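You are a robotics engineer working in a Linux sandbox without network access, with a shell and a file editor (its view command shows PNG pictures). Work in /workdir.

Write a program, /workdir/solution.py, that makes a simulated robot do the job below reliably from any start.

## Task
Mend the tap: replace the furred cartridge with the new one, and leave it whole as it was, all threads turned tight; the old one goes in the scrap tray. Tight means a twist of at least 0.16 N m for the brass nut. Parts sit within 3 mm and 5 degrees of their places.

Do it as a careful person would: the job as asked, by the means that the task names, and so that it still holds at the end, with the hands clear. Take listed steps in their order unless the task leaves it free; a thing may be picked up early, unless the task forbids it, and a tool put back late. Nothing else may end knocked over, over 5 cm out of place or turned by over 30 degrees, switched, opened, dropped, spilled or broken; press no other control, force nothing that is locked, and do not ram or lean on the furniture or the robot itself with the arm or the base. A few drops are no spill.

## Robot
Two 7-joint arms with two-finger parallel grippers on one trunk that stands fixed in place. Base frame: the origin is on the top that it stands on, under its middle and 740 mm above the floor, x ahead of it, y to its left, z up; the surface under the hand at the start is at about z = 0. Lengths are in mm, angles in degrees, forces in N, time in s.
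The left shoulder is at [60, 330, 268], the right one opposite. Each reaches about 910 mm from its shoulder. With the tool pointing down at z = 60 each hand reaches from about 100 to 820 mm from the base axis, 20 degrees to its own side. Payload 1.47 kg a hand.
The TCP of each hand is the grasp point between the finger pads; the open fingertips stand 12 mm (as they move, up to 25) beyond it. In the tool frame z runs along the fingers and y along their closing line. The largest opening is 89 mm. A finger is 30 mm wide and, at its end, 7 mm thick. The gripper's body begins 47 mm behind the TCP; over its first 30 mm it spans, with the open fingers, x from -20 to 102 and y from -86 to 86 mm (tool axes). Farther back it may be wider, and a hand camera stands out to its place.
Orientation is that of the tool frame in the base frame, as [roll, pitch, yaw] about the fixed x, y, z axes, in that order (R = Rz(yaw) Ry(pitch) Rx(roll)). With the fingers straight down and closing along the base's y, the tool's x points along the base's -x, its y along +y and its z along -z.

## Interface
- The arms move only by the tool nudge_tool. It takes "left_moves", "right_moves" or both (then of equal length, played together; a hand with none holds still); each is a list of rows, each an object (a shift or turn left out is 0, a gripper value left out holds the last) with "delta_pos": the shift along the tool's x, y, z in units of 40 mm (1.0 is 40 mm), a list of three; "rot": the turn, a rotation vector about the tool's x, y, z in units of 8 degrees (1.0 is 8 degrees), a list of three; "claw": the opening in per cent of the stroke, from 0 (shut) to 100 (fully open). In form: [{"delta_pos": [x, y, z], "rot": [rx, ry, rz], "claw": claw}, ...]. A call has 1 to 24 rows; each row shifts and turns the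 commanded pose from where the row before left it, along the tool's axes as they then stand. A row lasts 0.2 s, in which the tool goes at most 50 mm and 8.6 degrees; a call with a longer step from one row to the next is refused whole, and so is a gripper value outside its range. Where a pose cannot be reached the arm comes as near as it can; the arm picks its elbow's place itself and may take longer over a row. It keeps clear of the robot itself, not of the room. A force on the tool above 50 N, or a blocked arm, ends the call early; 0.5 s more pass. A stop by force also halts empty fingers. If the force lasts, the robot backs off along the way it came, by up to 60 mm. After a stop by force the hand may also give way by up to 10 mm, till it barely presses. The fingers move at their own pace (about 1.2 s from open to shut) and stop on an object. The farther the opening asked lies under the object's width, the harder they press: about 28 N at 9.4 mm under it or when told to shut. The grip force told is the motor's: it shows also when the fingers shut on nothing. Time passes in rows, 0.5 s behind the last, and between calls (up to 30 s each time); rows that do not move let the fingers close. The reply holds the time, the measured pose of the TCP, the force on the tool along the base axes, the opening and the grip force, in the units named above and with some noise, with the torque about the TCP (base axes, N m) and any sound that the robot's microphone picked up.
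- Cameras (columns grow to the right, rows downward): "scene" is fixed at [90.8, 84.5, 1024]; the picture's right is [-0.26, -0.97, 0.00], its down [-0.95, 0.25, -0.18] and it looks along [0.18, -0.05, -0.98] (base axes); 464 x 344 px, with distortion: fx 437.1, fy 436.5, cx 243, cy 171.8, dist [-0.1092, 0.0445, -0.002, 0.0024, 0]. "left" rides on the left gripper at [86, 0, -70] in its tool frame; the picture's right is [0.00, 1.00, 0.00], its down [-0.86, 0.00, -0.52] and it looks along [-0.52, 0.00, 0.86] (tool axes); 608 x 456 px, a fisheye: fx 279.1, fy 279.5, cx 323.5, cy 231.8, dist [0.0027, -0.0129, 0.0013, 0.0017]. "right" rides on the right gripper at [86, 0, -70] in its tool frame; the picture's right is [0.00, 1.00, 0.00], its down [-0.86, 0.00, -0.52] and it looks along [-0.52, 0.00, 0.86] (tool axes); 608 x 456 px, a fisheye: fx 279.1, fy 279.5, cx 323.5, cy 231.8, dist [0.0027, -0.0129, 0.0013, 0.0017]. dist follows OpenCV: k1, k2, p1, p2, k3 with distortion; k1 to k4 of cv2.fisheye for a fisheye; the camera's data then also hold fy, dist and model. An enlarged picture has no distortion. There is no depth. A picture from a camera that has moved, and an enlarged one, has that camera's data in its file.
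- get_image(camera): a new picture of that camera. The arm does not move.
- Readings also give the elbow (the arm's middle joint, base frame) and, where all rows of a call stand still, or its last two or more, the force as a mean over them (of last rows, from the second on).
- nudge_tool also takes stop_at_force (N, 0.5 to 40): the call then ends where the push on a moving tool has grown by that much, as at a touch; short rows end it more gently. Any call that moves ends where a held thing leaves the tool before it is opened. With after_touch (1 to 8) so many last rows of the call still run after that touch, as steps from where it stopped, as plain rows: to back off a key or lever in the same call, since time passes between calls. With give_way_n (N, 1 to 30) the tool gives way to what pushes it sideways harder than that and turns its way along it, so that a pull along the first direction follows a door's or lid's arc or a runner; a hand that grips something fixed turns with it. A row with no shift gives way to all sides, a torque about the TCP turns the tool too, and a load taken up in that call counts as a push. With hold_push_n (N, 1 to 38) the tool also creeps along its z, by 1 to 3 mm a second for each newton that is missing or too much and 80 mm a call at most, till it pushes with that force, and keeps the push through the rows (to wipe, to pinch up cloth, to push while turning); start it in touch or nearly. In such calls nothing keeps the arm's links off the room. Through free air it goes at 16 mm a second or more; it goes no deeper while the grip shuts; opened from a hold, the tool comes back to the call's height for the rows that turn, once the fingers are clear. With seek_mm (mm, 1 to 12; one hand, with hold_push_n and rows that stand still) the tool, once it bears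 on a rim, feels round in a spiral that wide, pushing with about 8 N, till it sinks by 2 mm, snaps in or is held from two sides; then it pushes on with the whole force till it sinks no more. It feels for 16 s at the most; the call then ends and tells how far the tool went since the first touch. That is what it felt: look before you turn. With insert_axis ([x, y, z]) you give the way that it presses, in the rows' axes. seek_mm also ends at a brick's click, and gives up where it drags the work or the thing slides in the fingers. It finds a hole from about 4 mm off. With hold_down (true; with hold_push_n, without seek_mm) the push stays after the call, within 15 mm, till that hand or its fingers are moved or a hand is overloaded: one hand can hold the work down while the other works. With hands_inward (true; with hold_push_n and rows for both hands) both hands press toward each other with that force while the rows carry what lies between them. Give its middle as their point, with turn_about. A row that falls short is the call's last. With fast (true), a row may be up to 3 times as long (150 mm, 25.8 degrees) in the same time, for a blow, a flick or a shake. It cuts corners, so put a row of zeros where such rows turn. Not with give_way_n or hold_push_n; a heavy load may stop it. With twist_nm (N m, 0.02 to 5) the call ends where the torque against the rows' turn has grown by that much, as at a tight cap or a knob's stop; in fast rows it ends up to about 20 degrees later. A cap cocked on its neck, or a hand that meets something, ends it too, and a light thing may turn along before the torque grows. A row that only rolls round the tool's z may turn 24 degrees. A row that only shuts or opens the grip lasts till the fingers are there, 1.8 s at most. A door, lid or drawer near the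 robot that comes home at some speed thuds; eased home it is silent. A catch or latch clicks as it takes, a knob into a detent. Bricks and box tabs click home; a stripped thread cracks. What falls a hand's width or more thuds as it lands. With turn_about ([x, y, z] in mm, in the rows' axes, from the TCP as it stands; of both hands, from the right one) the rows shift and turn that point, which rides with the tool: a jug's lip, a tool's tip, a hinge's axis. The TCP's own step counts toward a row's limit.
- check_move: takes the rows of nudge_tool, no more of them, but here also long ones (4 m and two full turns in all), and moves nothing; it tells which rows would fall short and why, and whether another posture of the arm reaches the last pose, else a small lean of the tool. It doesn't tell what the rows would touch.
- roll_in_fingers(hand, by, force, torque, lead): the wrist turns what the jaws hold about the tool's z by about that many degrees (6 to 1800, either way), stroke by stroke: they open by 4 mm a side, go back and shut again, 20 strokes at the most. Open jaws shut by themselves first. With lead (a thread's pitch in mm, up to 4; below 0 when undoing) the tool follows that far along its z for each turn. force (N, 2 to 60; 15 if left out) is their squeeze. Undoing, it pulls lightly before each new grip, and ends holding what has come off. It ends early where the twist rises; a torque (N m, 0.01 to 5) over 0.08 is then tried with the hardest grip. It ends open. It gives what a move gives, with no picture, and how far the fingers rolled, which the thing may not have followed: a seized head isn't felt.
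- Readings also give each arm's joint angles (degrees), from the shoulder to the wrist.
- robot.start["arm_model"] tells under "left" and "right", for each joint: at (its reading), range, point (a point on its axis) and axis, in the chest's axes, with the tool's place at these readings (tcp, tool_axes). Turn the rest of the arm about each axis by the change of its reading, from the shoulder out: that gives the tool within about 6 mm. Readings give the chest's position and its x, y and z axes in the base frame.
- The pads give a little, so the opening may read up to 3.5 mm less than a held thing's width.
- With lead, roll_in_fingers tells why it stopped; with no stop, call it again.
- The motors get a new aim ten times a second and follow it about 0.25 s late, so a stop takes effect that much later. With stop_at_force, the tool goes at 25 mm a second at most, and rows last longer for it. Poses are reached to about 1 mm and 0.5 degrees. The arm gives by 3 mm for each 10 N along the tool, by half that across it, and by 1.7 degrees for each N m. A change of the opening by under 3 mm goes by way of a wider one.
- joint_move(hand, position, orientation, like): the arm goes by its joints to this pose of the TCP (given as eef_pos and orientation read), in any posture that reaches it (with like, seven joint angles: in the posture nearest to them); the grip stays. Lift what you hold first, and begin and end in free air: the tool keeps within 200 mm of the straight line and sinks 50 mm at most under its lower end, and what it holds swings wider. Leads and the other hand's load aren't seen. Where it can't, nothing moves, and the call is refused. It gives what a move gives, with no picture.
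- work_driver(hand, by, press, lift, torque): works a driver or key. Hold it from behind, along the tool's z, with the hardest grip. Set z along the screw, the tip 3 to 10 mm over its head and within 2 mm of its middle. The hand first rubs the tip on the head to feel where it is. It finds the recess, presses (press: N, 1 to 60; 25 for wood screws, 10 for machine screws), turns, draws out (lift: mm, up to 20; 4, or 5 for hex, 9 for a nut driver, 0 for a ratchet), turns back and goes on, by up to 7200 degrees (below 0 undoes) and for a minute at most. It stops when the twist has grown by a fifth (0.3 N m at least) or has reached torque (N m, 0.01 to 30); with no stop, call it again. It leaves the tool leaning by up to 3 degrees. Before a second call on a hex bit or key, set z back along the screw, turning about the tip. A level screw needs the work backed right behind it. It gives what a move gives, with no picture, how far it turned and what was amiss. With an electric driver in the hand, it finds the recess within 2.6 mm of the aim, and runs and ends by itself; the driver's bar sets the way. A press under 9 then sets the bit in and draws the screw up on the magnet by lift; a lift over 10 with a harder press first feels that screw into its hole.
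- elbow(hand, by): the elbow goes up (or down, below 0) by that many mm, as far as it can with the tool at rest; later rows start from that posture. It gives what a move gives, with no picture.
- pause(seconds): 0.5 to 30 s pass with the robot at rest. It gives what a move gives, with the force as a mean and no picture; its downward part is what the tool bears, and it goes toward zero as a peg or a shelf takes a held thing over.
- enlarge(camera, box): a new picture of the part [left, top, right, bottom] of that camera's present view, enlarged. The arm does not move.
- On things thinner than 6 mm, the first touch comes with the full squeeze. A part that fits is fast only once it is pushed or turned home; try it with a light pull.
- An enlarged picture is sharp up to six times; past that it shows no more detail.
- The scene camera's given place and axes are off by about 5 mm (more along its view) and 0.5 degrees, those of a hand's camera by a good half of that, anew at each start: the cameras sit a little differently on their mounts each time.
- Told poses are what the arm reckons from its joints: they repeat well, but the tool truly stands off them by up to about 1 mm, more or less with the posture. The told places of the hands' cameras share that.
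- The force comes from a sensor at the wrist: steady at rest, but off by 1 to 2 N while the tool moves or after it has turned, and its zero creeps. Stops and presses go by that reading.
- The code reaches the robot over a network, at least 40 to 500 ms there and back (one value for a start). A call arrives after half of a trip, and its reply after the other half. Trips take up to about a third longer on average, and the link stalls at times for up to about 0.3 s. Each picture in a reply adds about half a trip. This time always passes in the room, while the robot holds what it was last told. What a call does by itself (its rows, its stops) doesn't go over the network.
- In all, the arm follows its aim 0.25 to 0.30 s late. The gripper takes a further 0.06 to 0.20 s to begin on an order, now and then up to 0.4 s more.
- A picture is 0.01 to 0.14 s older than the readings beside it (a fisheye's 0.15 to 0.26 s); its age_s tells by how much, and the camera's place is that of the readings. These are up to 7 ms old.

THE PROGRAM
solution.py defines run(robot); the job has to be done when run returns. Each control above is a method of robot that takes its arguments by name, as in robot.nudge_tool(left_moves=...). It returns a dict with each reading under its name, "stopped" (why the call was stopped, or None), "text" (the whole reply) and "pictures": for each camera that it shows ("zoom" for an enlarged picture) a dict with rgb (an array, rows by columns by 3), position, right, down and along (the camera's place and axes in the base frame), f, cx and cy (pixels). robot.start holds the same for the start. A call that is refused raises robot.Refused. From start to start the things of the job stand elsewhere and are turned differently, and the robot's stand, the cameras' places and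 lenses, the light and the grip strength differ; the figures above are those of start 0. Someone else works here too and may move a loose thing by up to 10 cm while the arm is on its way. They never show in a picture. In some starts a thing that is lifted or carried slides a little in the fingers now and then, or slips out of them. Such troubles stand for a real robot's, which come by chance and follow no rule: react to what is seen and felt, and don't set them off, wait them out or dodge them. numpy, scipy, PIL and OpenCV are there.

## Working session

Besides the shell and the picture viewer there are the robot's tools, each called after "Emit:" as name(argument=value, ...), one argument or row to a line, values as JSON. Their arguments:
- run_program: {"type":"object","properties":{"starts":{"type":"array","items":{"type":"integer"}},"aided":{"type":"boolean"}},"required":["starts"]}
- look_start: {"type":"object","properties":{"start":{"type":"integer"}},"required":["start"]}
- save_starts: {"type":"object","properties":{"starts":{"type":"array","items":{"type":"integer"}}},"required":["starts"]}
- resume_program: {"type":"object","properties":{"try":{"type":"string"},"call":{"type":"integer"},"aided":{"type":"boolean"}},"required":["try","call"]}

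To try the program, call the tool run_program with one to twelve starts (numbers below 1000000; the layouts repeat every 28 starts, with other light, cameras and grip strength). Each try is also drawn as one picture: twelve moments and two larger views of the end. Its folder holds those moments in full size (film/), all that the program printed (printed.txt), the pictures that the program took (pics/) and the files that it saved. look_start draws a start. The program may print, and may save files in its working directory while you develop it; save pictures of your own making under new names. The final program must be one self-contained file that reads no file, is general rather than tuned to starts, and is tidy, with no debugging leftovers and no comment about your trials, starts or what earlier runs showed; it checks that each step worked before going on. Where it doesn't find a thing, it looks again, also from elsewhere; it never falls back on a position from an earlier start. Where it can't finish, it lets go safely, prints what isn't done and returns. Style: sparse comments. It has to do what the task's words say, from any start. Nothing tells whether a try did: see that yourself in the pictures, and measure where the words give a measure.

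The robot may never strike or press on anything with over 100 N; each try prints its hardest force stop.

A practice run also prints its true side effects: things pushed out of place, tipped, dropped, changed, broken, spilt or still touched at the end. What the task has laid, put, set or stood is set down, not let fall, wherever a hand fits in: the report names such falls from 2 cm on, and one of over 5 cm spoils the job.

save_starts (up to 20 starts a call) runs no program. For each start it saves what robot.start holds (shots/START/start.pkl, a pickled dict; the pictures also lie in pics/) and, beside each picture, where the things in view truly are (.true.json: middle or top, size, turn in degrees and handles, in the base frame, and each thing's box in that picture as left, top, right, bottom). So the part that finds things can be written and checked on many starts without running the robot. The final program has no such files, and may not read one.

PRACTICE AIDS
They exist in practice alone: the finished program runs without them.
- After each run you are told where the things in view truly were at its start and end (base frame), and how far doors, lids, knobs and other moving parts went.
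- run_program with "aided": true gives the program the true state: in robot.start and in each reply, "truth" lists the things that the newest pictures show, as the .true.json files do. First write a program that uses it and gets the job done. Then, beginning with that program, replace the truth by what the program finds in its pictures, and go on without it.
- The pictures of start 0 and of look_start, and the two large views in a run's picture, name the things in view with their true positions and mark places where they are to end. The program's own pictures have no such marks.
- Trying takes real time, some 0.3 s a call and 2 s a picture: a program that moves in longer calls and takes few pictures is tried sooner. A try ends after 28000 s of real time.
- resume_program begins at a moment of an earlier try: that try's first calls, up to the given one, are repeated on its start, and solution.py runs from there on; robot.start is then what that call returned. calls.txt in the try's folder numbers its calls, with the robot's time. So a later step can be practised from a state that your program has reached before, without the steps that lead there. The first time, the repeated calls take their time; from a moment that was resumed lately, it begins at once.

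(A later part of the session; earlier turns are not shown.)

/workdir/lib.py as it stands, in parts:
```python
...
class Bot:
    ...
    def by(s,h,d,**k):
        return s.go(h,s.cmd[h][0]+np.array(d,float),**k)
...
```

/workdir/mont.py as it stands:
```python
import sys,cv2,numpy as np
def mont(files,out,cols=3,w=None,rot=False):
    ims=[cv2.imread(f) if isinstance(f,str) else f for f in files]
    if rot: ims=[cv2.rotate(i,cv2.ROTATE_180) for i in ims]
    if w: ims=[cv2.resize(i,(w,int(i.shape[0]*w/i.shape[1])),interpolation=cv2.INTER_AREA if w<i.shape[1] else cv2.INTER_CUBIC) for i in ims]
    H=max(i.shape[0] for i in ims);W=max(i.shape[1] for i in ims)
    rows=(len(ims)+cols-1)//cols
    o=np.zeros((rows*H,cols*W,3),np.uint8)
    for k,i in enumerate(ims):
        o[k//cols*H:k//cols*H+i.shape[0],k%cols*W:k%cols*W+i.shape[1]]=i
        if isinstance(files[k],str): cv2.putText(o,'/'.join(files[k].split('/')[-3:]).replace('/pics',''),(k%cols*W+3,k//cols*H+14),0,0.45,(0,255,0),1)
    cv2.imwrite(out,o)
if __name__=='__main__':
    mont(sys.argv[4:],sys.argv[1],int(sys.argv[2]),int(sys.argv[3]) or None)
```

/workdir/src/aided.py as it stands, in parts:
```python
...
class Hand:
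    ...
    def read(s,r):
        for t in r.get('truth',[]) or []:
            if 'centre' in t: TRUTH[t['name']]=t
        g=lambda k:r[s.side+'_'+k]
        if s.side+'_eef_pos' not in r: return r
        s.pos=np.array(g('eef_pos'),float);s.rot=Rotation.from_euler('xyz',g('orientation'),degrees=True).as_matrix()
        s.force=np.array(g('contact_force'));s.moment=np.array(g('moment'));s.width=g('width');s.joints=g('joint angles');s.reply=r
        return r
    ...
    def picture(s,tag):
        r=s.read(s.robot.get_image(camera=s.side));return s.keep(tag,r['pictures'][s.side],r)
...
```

View /workdir/v/a.png

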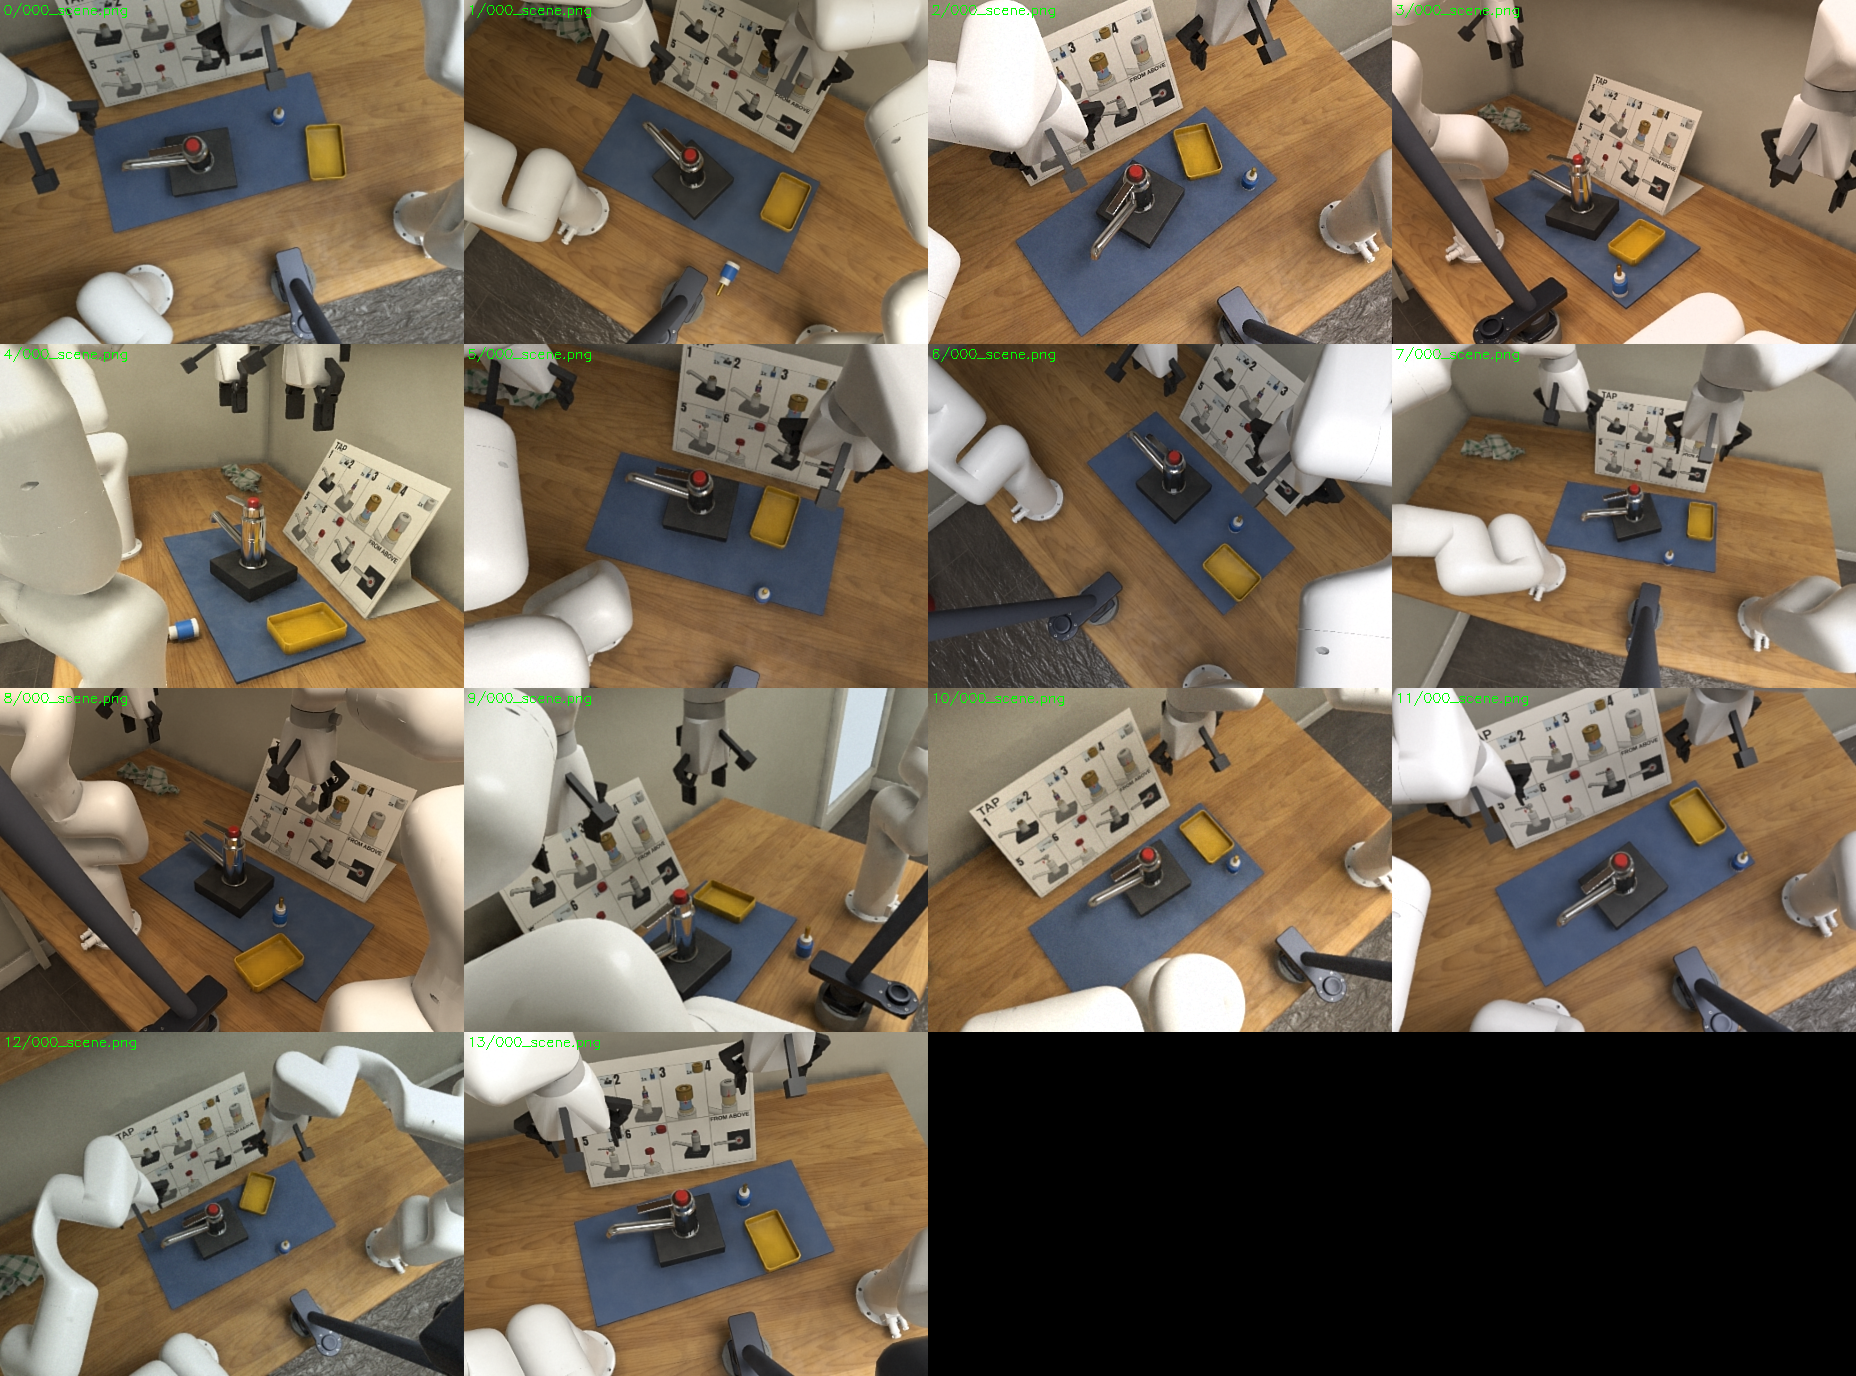

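View /workdir/v/b.png

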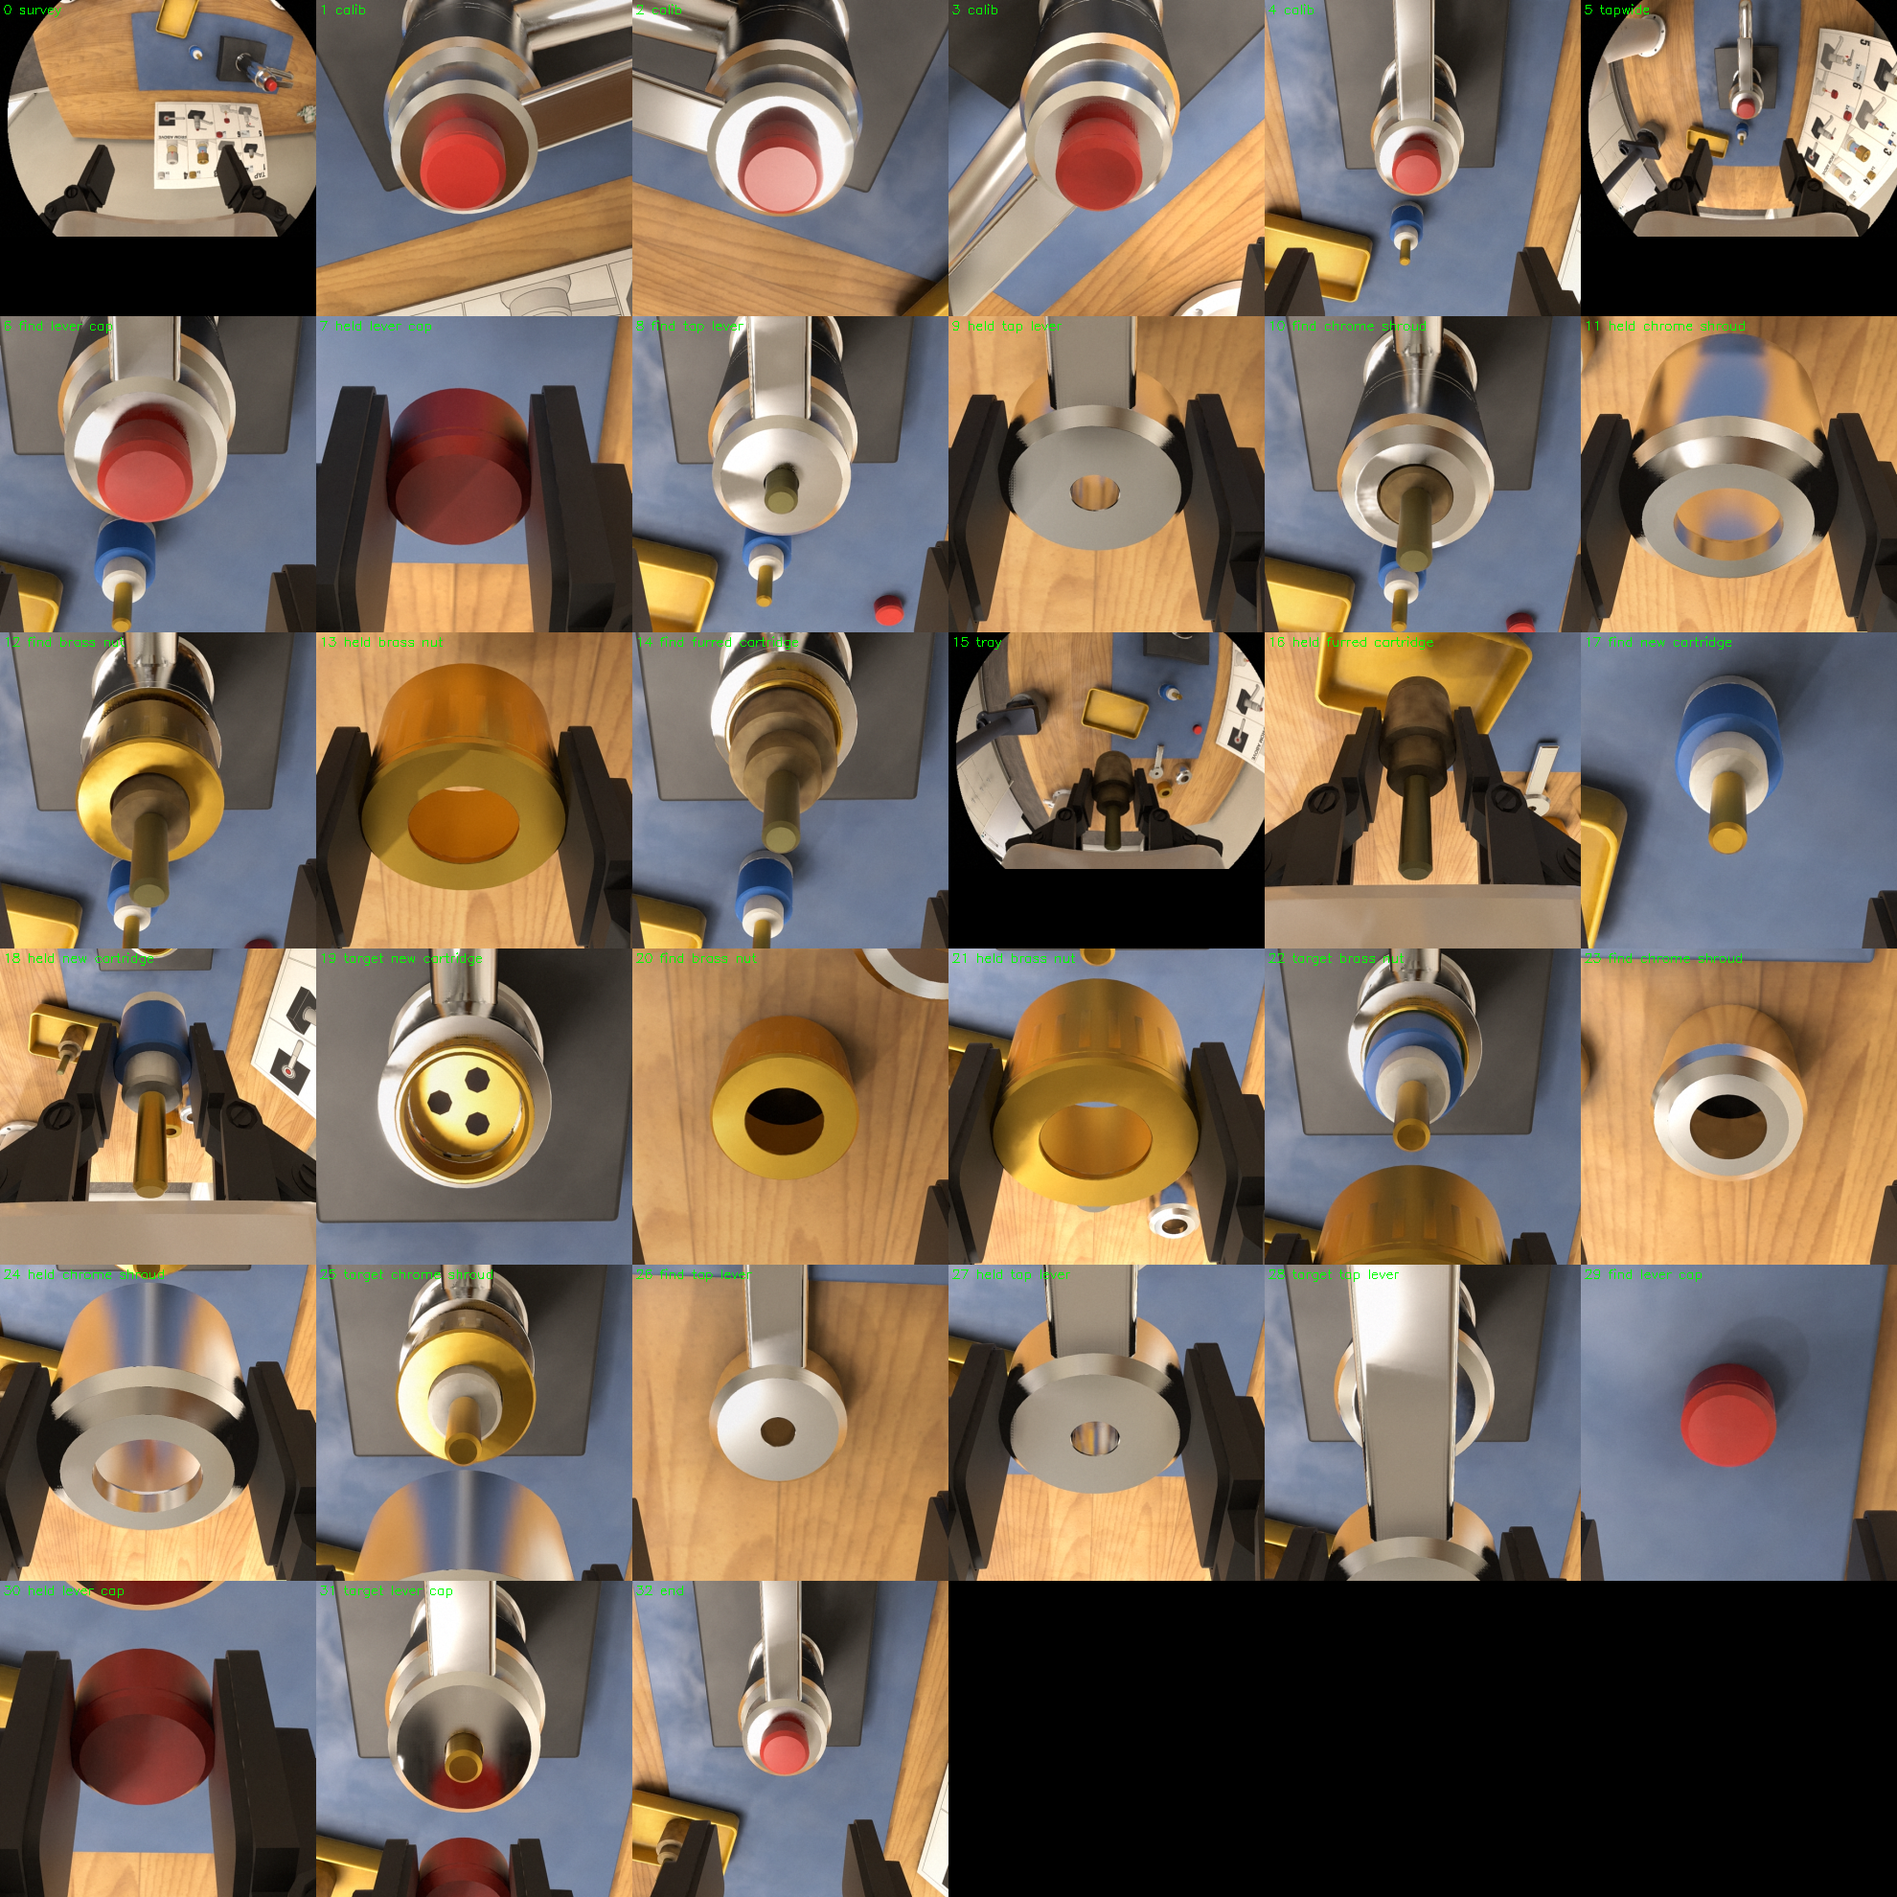

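```bash
cd /workdir; python3 - <<'E'
import pickle,cv2,numpy as np,json
np.set_printoptions(precision=3,suppress=True,linewidth=160)
L=pickle.load(open('runs/014_start8/log.pkl','rb'))
for i in (4,5,6,7,18,19):
    l=L[i];p={k:v for k,v in l['pic'].items() if k!='png'};print(l['tag'],p,l['has'])
    C=np.array([p['right'],p['down'],p['along']]).T
    print((l['rot'].T@C).T,l['rot'].T@(p['position']-l['pos']))
for s in range(14):
    T={}
    for c in ('scene','left','right'):
        for t in json.load(open(f'shots/{s}/pics/000_{c}.true.json'))['things']:
            if 'centre' in t:T[t['name']]=t
    print(s,*['%s %s %d|'%(n.split()[-1][:5],[int(x) for x in T[n]['centre'][:2]],T[n]['yaw']) for n in ('lever cap','blue work board','scrap tray','new cartridge','mixer tap leaflet') if n in T],[ (n,T[n]['centre']) for n in T if n not in ('lever cap','blue work board','scrap tray','new cartridge','mixer tap leaflet','mixer tap','chrome shroud','tap lever')])
E
ls runs/014_start8 runs/014_start8/pics | head -30; python3 -c "import cv2,scipy,numpy;print(cv2.__version__,scipy.__version__,numpy.__version__)"
```

```text
calib {'position': array([334.6, 281.8, 370.5]), 'right': array([1.   , 0.028, 0.003]), 'down': array([ 0.023, -0.857,  0.515]), 'along': array([ 0.017, -0.514, -0.857]), 'f': 731.3, 'cx': 307.3, 'cy': 381.4, 'age_s': 0.191} False
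[[ 0.     1.    -0.001]
 [-0.856 -0.    -0.518]
 [-0.518  0.001  0.856]] [ 86.483   0.031 -70.499]
tapwide {'position': array([334.6, 281.8, 370.5]), 'right': array([1.   , 0.028, 0.003]), 'down': array([ 0.023, -0.857,  0.515]), 'along': array([ 0.017, -0.514, -0.857]), 'f': 279.1, 'cx': 323.5, 'cy': 231.8, 'fy': 279.5, 'dist': array([ 0.003, -0.013,  0.001,  0.002]), 'model': 'fisheye', 'age_s': 0.208} False
[[ 0.     1.    -0.001]
 [-0.856 -0.    -0.518]
 [-0.518  0.001  0.856]] [ 86.483   0.031 -70.499]
find lever cap {'position': array([333.9, 282.3, 348.8]), 'right': array([0.999, 0.037, 0.001]), 'down': array([ 0.031, -0.855,  0.517]), 'along': array([ 0.02 , -0.517, -0.856]), 'f': 1275.0, 'cx': 306.2, 'cy': 332.3, 'age_s': 0.203} False
[[ 0.     1.    -0.001]
 [-0.856 -0.    -0.517]
 [-0.517  0.001  0.856]] [ 86.859  -0.017 -70.2  ]
held lever cap {'position': array([426.4,  45.9, 155.4]), 'right': array([0.999, 0.036, 0.001]), 'down': array([ 0.031, -0.855,  0.518]), 'along': array([ 0.019, -0.517, -0.856]), 'f': 1366.6, 'cx': 306.7, 'cy': -11.1, 'age_s': 0.195} False
[[-0.     1.    -0.001]
 [-0.856 -0.001 -0.518]
 [-0.518  0.001  0.856]] [ 86.863  -0.117 -70.3  ]
held new cartridge {'position': array([334.6, 257.2, 334. ]), 'right': array([0.999, 0.035, 0.004]), 'down': array([ 0.028, -0.857,  0.515]), 'along': array([ 0.022, -0.515, -0.857]), 'f': 481.1, 'cx': 305.3, 'cy': 90.2, 'age_s': 0.198} False
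[[-0.     1.    -0.001]
 [-0.856 -0.001 -0.517]
 [-0.517  0.001  0.856]] [ 86.775   0.271 -70.648]
target new cartridge {'position': array([334.5, 257.2, 334. ]), 'right': array([0.999, 0.035, 0.004]), 'down': array([ 0.028, -0.857,  0.515]), 'along': array([ 0.022, -0.515, -0.857]), 'f': 1294.1, 'cx': 309.0, 'cy': 653.5, 'age_s': 0.185} False
[[ 0.     1.    -0.001]
 [-0.856 -0.001 -0.517]
 [-0.517  0.001  0.856]] [ 86.779   0.171 -70.648]
0 cap [316, 131] -96| board [343, 94] -89| tray [267, -156] 79| cartr [377, -71] 25| leafl [612, 118] -91| []
1 cap [264, 132] -104| board [285, 125] -87| tray [331, -94] -87| cartr [95, -58] -88| leafl [564, 157] -91| []
2 cap [341, 41] -62| board [325, 30] -82| tray [388, -137] 74| cartr [261, -197] 48| leafl [615, 30] -90| []
3 cap [309, 209] -71| cartr [197, -41] 105| leafl [563, 272] -90| []
4 cap [353, 79] -71| board [334, 84] -86| tray [385, -133] -86| cartr [150, -64] 93| leafl [615, 80] -90| []
5 cap [384, 200] -85| board [346, 151] -87| tray [411, 30] -92| cartr [230, 8] -106| leafl [609, 110] -88| []
6 cap [347, 103] -88| board [346, 50] -91| tray [297, -164] 1| cartr [394, -85] 176| leafl [613, 54] -90| []
7 cap [301, 98] -62| board [292, 95] -87| tray [337, -123] -87| cartr [182, -37] -179| leafl [565, 80] -90| []
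8 cap [337, 196] -88| board [336, 144] -89| tray [215, -11] 74| cartr [327, 45] -17| leafl [615, 130] -90| []
9 cap [310, 93] -94| board [304, 105] -88| tray [348, -113] -88| cartr [126, -88] 49| leafl [565, 80] -90| []
10 cap [380, 142] -94| board [345, 180] -90| tray [380, -40] -90| cartr [276, -41] 30| leafl [615, 180] -90| []
11 cap [269, 45] -76| board [295, 28] -84| tray [351, -188] -84| cartr [205, -220] -48| leafl [565, 30] -90| []
12 cap [367, 92] -93| board [338, 35] -93| tray [405, -78] 43| cartr [212, -55] -37| leafl [615, 30] -90| []
13 cap [301, 69] -87| board [286, 35] -84| tray [237, -117] 100| cartr [354, -79] 59| leafl [562, 67] -91| []
runs/014_start8:
calls.txt
film
film.png
log.pkl
pics
printed.txt
solution.py

runs/014_start8/pics:
000_left.json
000_left.png
000_right.json
000_right.png
000_scene.json
000_scene.png
003_right.json
003_right.png
006_zoom.json
006_zoom.png
008_zoom.json
008_zoom.png
011_zoom.json
011_zoom.png
013_zoom.json
013_zoom.png
014_right.json
014_right.png
018_zoom.json
018_zoom.png
4.12.0 1.16.1 2.3.5
```

```bash
cd /workdir; python3 - <<'E'
import pickle,cv2,numpy as np
from mont import mont
L=pickle.load(open('runs/014_start8/log.pkl','rb'))
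mont([cv2.imdecode(L[i]['pic']['png'],1) for i in (7,9,11,13,17,19,22,26,31)],'v/a.png',3)
E
```

```text
(no output)
```

View /workdir/v/a.png

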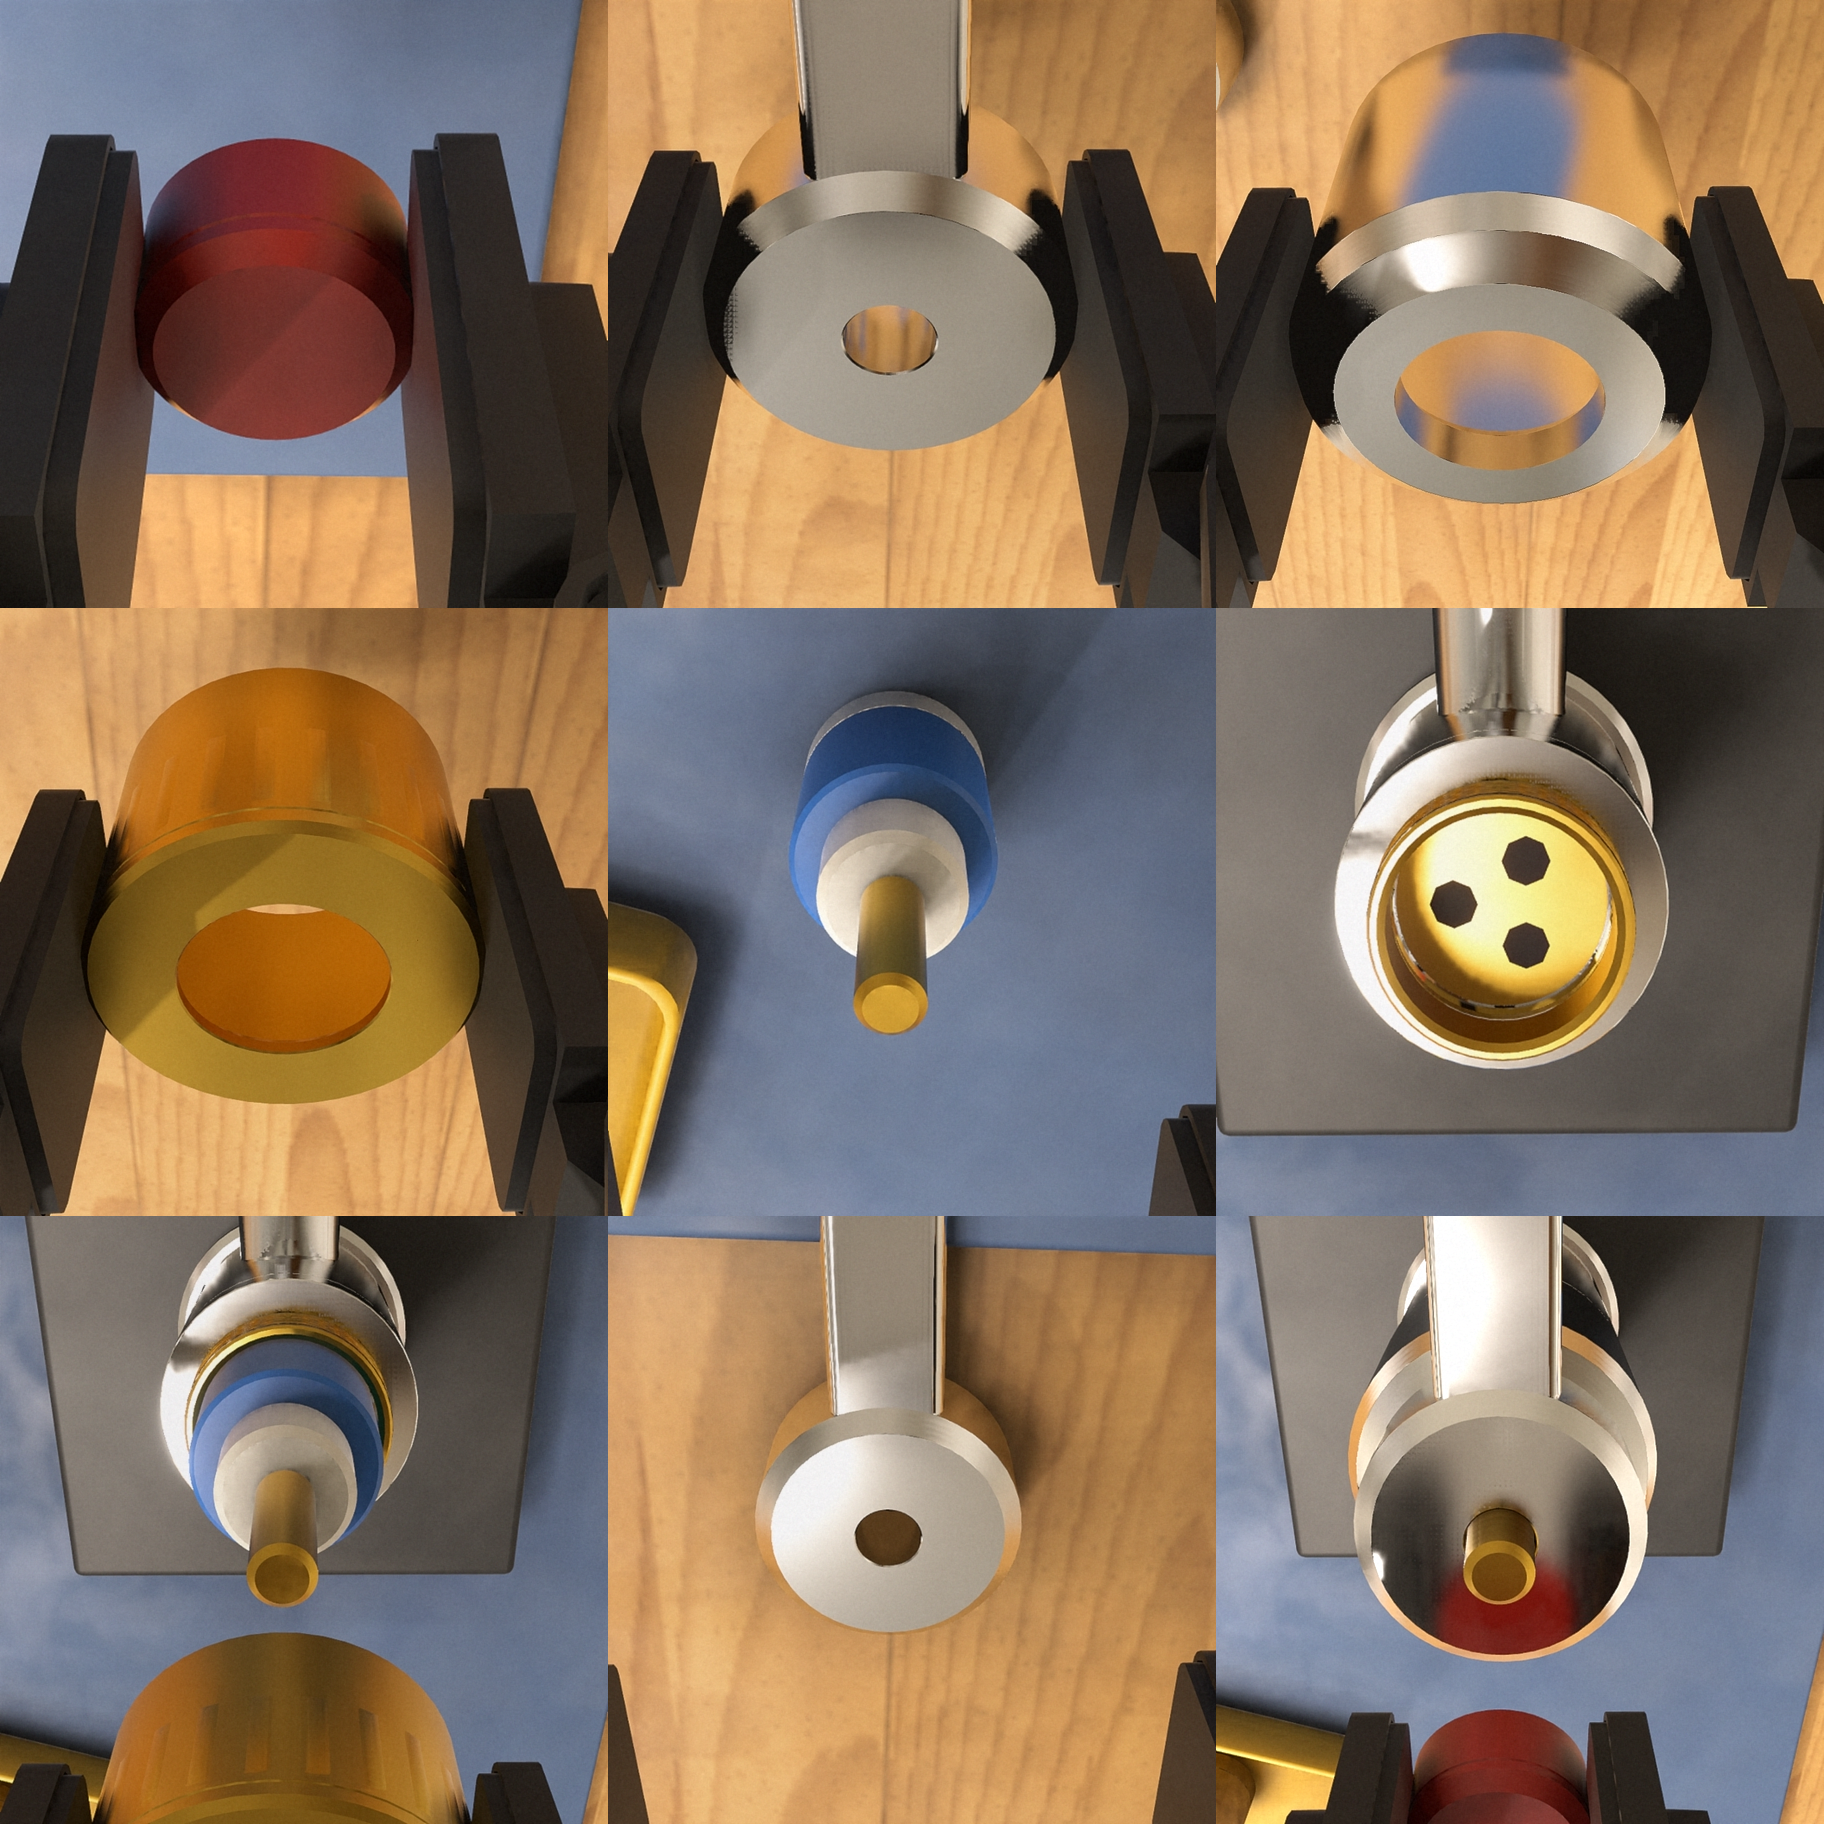

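```bash
mkdir -p /workdir/src && cd /workdir && cat > src/a_geom.py <<'E'
"""Replace the cartridge of a mixer tap, with the right hand and its camera."""
from dataclasses import dataclass, replace
from functools import cached_property

import cv2
import numpy as np
from scipy import ndimage
from scipy.optimize import least_squares
from scipy.spatial.transform import Rotation

X, Y, UP = np.eye(3)
FLAT = X + Y


def turn(vector):
    return Rotation.from_rotvec(np.array(vector, float), degrees=True).as_matrix()


def turn_of(rot):
    return Rotation.from_matrix(rot).as_rotvec(degrees=True)


def unit(v):
    return v / (np.linalg.norm(v, axis=-1, keepdims=True) + 1e-12)


def wrap(angle):
    return (angle + 180) % 360 - 180


def heading(v):
    return float(np.degrees(np.arctan2(v[1], v[0])))


def toward(yaw):
    return np.array([np.cos(np.radians(yaw)), np.sin(np.radians(yaw)), 0])


def down(yaw):
    """Fingers straight down, with the hand camera on the side that yaw names."""
    return turn(UP * yaw) @ np.diag([1., -1, -1])


@dataclass(frozen=True, eq=False)
class Pose:
    pos: np.ndarray
    rot: np.ndarray

    def __call__(self, points):
        return np.asarray(points, float) @ self.rot.T + self.pos

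    def __matmul__(self, other):
        return Pose(self(other.pos), self.rot @ other.rot)

    def inverse(self):
        return Pose(-self.pos @ self.rot, self.rot.T)

    def shifted(self, by):
        return Pose(self.pos + by, self.rot)

    @property
    def yaw(self):
        return heading(self.rot[:, 0])

    @property
    def lean(self):
        return float(np.degrees(np.arccos(np.clip(self.rot[2, 2], -1, 1))))


def upright(pos, yaw=0.):
    return Pose(np.array(pos, float), turn(UP * yaw))


E
cat > src/b_vision.py <<'E'
@dataclass(frozen=True, eq=False)
class Shape:
    """A turned body: its outer profile and sharp rims as (radius, height), in mm."""
    profile: tuple
    rims: tuple
    bore: float = 0.
    lines: tuple = ()

    @property
    def radius(self):
        return max(r for r, _ in self.profile)

    @property
    def height(self):
        return self.profile[-1][1]

    def hides(self, points):
        radii, heights = np.array(self.profile).T
        r, z = np.hypot(points[..., 0], points[..., 1]), points[..., 2]
        solid = r < np.interp(z, heights, radii) - .15
        return solid & (r > self.bore + .15 * np.sign(self.bore)) & (z > heights[0] + .1) & (z < heights[-1] - .1)

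    def edges(self, eye):
        points, tangents = [], []
        for r, z in self.rims:
            a = np.linspace(0, 2 * np.pi, int(24 + 1.5 * r), endpoint=False)
            points.append(np.c_[r * np.cos(a), r * np.sin(a), np.full_like(a, z)])
            tangents.append(np.c_[-np.sin(a), np.cos(a), 0 * a])
        lines = list(self.lines)
        for (r, z0), (r1, z1) in zip(self.profile, self.profile[1:]):
            if r == r1 and z1 - z0 > 6 and np.hypot(*eye[:2]) > 1.2 * r:
                for sign in (-1, 1):
                    side = r * toward(heading(eye) + sign * np.degrees(np.arccos(r / np.hypot(*eye[:2]))))
                    lines.append((side + UP * (z0 + 1), side + UP * (z1 - 1)))
        for a, b in np.array(lines, float).reshape(-1, 2, 3):
            n = int(np.linalg.norm(b - a) / 3.5) + 2
            points.append(np.linspace(a, b, n))
            tangents.append(np.tile(unit(b - a), (n, 1)))
        return np.vstack(points), np.vstack(tangents)


def visible_edges(stack, eye):
    """Edge points and tangents of (shape, height) pairs on one axis, seen from eye."""
    found = [(shape.edges(eye - UP * z), z) for shape, z in stack]
    points = np.vstack([p + UP * z for (p, _), z in found])
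    tangents = np.vstack([t for (_, t), _ in found])
    rays = points[:, None] + unit(eye - points)[:, None] * np.geomspace(.6, 110, 28)[:, None]
    hidden = np.any([shape.hides(rays - UP * z).any(1) for shape, z in stack], 0)
    return points[~hidden], tangents[~hidden]


@dataclass(frozen=True, eq=False)
class Fit:
    pose: Pose
    match: float


class View:
    """One picture, its camera, and the fitting of shapes to its edges."""
    BINS = 12

    def __init__(self, picture, mount_error):
        self.data, self.rgb = picture, np.asarray(picture['rgb'])
        self.told = Pose(np.array(picture['position'], float),
                         np.array([picture['right'], picture['down'], picture['along']], float).T)
        self.remount(mount_error)
        self.focal = np.array([picture['f'], picture.get('fy') or picture['f']])
        self.centre = np.array([picture['cx'], picture['cy']])
        self.fisheye = picture.get('model') == 'fisheye'
        self.spread_maps = {}

    def remount(self, error):
        self.camera = self.told @ Pose(np.array(error[:3]), turn(error[3:]))

    def lens_angle(self, t):
        k = self.data['dist']
        return t * (1 + t ** 2 * (k[0] + t ** 2 * (k[1] + t ** 2 * (k[2] + t ** 2 * k[3]))))

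    def project(self, points):
        p = (points - self.camera.pos) @ self.camera.rot
        if self.fisheye:
            r = np.hypot(p[..., 0], p[..., 1]) + 1e-9
            scale = self.lens_angle(np.arctan2(r, p[..., 2])) / r
        else:
            scale = 1 / np.maximum(p[..., 2], 1)
        return p[..., :2] * scale[..., None] * self.focal + self.centre

    def sample(self, image, pixels, order=1):
        return ndimage.map_coordinates(image, [pixels[..., 1], pixels[..., 0]], order=order)

    def inside(self, pixels, margin=3):
        return ((pixels > margin) & (pixels < np.array(self.rgb.shape[1::-1]) - margin - 1)).all(-1)

    @cached_property
    def tensor(self):
        image = np.sqrt(self.rgb.astype(np.float32) / 255)
        grey = image.mean(2, keepdims=True)
        image = cv2.GaussianBlur(grey + 1.7 * (image - grey), (0, 0), .7 if self.fisheye else 1.2)
        gx, gy = (cv2.Sobel(image, cv2.CV_32F, dx, 1 - dx, scale=1 / 8) for dx in (1, 0))
        return [(a * b).mean(2) for a, b in ((gx, gx), (gx, gy), (gy, gy))]

    @staticmethod
    def strength(xx, xy, yy, nx, ny):
        across = xx * nx * nx + 2 * xy * nx * ny + yy * ny * ny
        return np.sqrt(np.maximum(across - 5 * (xx + yy - across), 0))

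    @cached_property
    def direction_maps(self):
        maps = []
        for a in np.arange(self.BINS) * np.pi / self.BINS:
            s = self.strength(*self.tensor, float(np.cos(a)), float(np.sin(a)))
            maps.append(s * s / (s * s + .012 ** 2))
        return maps

    def spread(self, reach):
        if reach not in self.spread_maps:
            kernel = cv2.getStructuringElement(cv2.MORPH_ELLIPSE, (2 * reach + 1,) * 2)
            self.spread_maps[reach] = np.pad([cv2.dilate(m, kernel) for m in self.direction_maps], ((0, 0), (1, 1), (1, 1)))
        return self.spread_maps[reach]

    def outline(self, stack, pose):
        points, tangents = visible_edges(stack, pose.inverse()(self.camera.pos))
        pixels = self.project(pose(points))
        along = unit(self.project(pose(points + .1 * tangents)) - pixels)
        return points, pixels, np.c_[-along[:, 1], along[:, 0]]

    def pixels_per_mm(self, point):
        return np.linalg.norm(self.project(point + self.camera.rot[:, 0]) - self.project(point))

    def scan(self, stack, pose, reach, step):
        """Best of the shifts on a grid; reach gives three half-widths as vectors."""
        steps = [np.linspace(-1, 1, 2 * int(np.ceil(np.linalg.norm(r) / step)) + 1) for r in reach]
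        shifts = np.stack(np.meshgrid(*steps), -1).reshape(-1, 3) @ np.array(reach)
        points, _, normals = self.outline(stack, pose)
        keep = slice(None, None, len(points) // 130 + 1)
        bins = np.rint(np.arctan2(normals[keep, 1], normals[keep, 0]) * self.BINS / np.pi).astype(int) % self.BINS
        points = pose(points[keep])
        maps = self.spread(int(np.clip(round(.45 * step * self.pixels_per_mm(points.mean(0))), 0, 10)))
        scores = []
        for chunk in np.array_split(shifts, len(shifts) // 4000 + 1):
            pixels = np.rint(self.project(points + chunk[:, None])).astype(int) + 1
            u, v = np.clip(pixels[..., 0], 0, maps.shape[2] - 1), np.clip(pixels[..., 1], 0, maps.shape[1] - 1)
            scores.append(maps[bins, v, u].mean(1))
        scores = np.concatenate(scores)
        return Fit(pose.shifted(shifts[scores.argmax()]), float(scores.max()))

    def nearest_edges(self, pixels, normals, reach):
        offsets = np.arange(-reach - 1, reach + 1.1, .5)
        probes = pixels[:, None] + normals[:, None] * offsets[:, None]
        s = self.strength(*(self.sample(t, probes) for t in self.tensor), normals[:, :1], normals[:, 1:])
        a, b, c = s[:, :-2], s[:, 1:-1], s[:, 2:]
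        worth = (b >= a) * (b > c) * b * b / (b * b + .008 ** 2) * self.inside(pixels)[:, None]
        rows, best = np.arange(len(s)), (worth * np.exp(-(offsets[1:-1] / reach) ** 2)).argmax(1)
        a, b, c = a[rows, best], b[rows, best], c[rows, best]
        return offsets[best + 1] + .25 * (a - c) / np.minimum(a - 2 * b + c, -1e-9), worth[rows, best]

    def refine(self, stack, pose, play, frame=np.eye(3), reach=1.5):
        """Least-squares fit; play gives the likely shifts (mm) and turns (degrees) in frame."""
        play, total = np.array(play, float), np.zeros(6)
        pivot = UP * (stack[-1][1] + stack[-1][0].height / 2)
        scale = self.pixels_per_mm(pose(pivot))

        def moved(pose, by):
            rot = turn(frame @ by[3:]) @ pose.rot
            return Pose(pose(pivot) + frame @ by[:3] - rot @ pivot, rot)

        for window in np.geomspace(max(reach * scale, 2.5), 2, 6):
            points, pixels, normals = self.outline(stack, pose)
            gaps, worth = self.nearest_edges(pixels, normals, window)
            slopes = np.array([((self.project(moved(pose, .01 * e)(points)) - pixels) * normals).sum(1) * 100
                               for e in np.eye(6)]).T * play
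            step = np.zeros(6)
            for _ in range(5):
                weights = worth / (1 + ((gaps - slopes @ step) / (.3 * window)) ** 2) ** 2 / (.5 * window) ** 2
                step = np.linalg.solve(slopes.T @ (slopes * weights[:, None]) + np.eye(6), slopes.T @ (gaps * weights) - total)
            total += step
            pose = moved(pose, step * play)
        _, pixels, normals = self.outline(stack, pose)
        gaps, worth = self.nearest_edges(pixels, normals, 2)
        return Fit(pose, float(np.mean(worth * np.exp(-(gaps / max(1., .2 * scale)) ** 2))))

    def fit(self, stack, pose, play, frame=np.eye(3)):
        """Scan twice the play round pose, then refine."""
        reach = 2 * np.array(play[:3], float)
        step = max(reach.max() / 10, .7)
        while True:
            pose = self.scan(stack, pose, (frame * reach).T, step).pose
            if step < 1:
                return self.refine(stack, pose, play, frame)
            reach, step = np.minimum(reach, 2.5 * step), max(step / 2, .7)


E
cat > dev.py <<'E'
import pickle,cv2,numpy as np,glob,time
from mont import mont
np.set_printoptions(precision=2,suppress=True,linewidth=170)
def load(*names):
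    g={'__name__':'__main__'}
    exec(compile(''.join(open('src/'+n).read() for n in names),'sol','exec'),g);return g
def pic(l):
    p=dict(l['pic']);p['rgb']=cv2.imdecode(p.pop('png'),1)[...,::-1].copy();return p
def truth(l,name):
    return next((t for t in l['truth'] or [] if t['name']==name and 'centre' in t),None)
def overlay(view,fits,text='',k=1):
    im=cv2.resize(view.rgb[...,::-1].copy(),None,fx=k,fy=k,interpolation=cv2.INTER_CUBIC)
    for stack,pose in fits:
        _,px,n=view.outline(stack,pose);g,w=view.nearest_edges(px,n,2)
        for p,gg,ww in zip(px,g,w):
            cv2.circle(im,tuple(np.rint(((p+.5)*k-.5)*8).astype(int)),12,(0,255,0) if ww>.5 and abs(gg)<1.2 else (255,0,255),-1,cv2.LINE_AA,3)
    cv2.putText(im,text,(3,16),0,.55,(0,255,255),2)
    return im
E
cat > t1.py <<'E'
from dev import *
globals().update(load('a_geom.py','b_vision.py'))
CAP=Shape(((12,0),(12,12),(10,14)),((12,0),(12,12),(10,14)))
LEVER=Shape(((22,0),(22,17),(19,20)),((22,17),(19,20),(5.5,20)),5.5)
SHROUD=Shape(((27,0),(27,38),(24.5,41),(19.5,46)),((27,0),(19.5,46),(12.8,46)),12.8)
NUT=Shape(((24,0),(24,32),(23,33)),((24,0),(23,33),(12.5,33)),12.5)
CART=Shape(((17.5,0),(17.5,42),(12,42.1),(12,54),(5,54.1),(5,83),(4,84)),((17.5,0),(17.5,42),(12,54),(5,83),(4,84)))
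S={'lever cap':CAP,'tap lever':LEVER,'chrome shroud':SHROUD,'brass nut':NUT,'new cartridge':CART}
ims=[]
L=pickle.load(open('runs/014_start8/log.pkl','rb'))
for i in (7,9,11,13,17,18,23,26,20):
    l=L[i];name=l['tag'].split(' ',1)[1];t=truth(l,name);sh=S[name]
    p=np.array(t['centre'])-UP*sh.height/2
    if name=='tap lever':p+=34*toward(t['yaw'])
    v=View(pic(l),np.zeros(6));t0=time.time()
    f=v.fit([(sh,0)],upright(p),[3,3,3,1,1,0])
    print(l['tag'],f.pose.pos-p,f.pose.lean,f.match,time.time()-t0)
    ims.append(overlay(v,[([(sh,0)],f.pose)],'%.2f'%f.match))
mont(ims,'v/a.png',3)
E
python3 t1.py
```

```text
held lever cap [-3.23  2.02  2.19] 0.6224249764192711 0.7840869376125056 0.4815638065338135
held tap lever [-2.98  2.29  3.15] 1.9670910605190517 0.7631569076453122 0.3034853935241699
held chrome shroud [-3.35  1.83  2.15] 0.4702510061424373 0.5537771009770397 0.17517447471618652
held brass nut [-3.22  1.25  2.04] 0.4568082682264771 0.7377648310104297 0.18263673782348633
find new cartridge [-3.45  0.76  1.53] 0.6923184240250652 0.47922796281961666 0.20130348205566406
held new cartridge [-3.05  1.63  2.06] 0.6062131156318182 0.383884714276034 0.18935656547546387
find chrome shroud [-2.99  2.22  2.97] 0.5025245842832183 0.47350524325287024 0.16967296600341797
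find tap lever [-3.31  1.7   2.26] 0.41157267388584284 0.709382923616064 0.16653895378112793
find brass nut [-3.31  1.45  1.04] 0.32255262930239387 0.7197463932007139 0.16677331924438477
```

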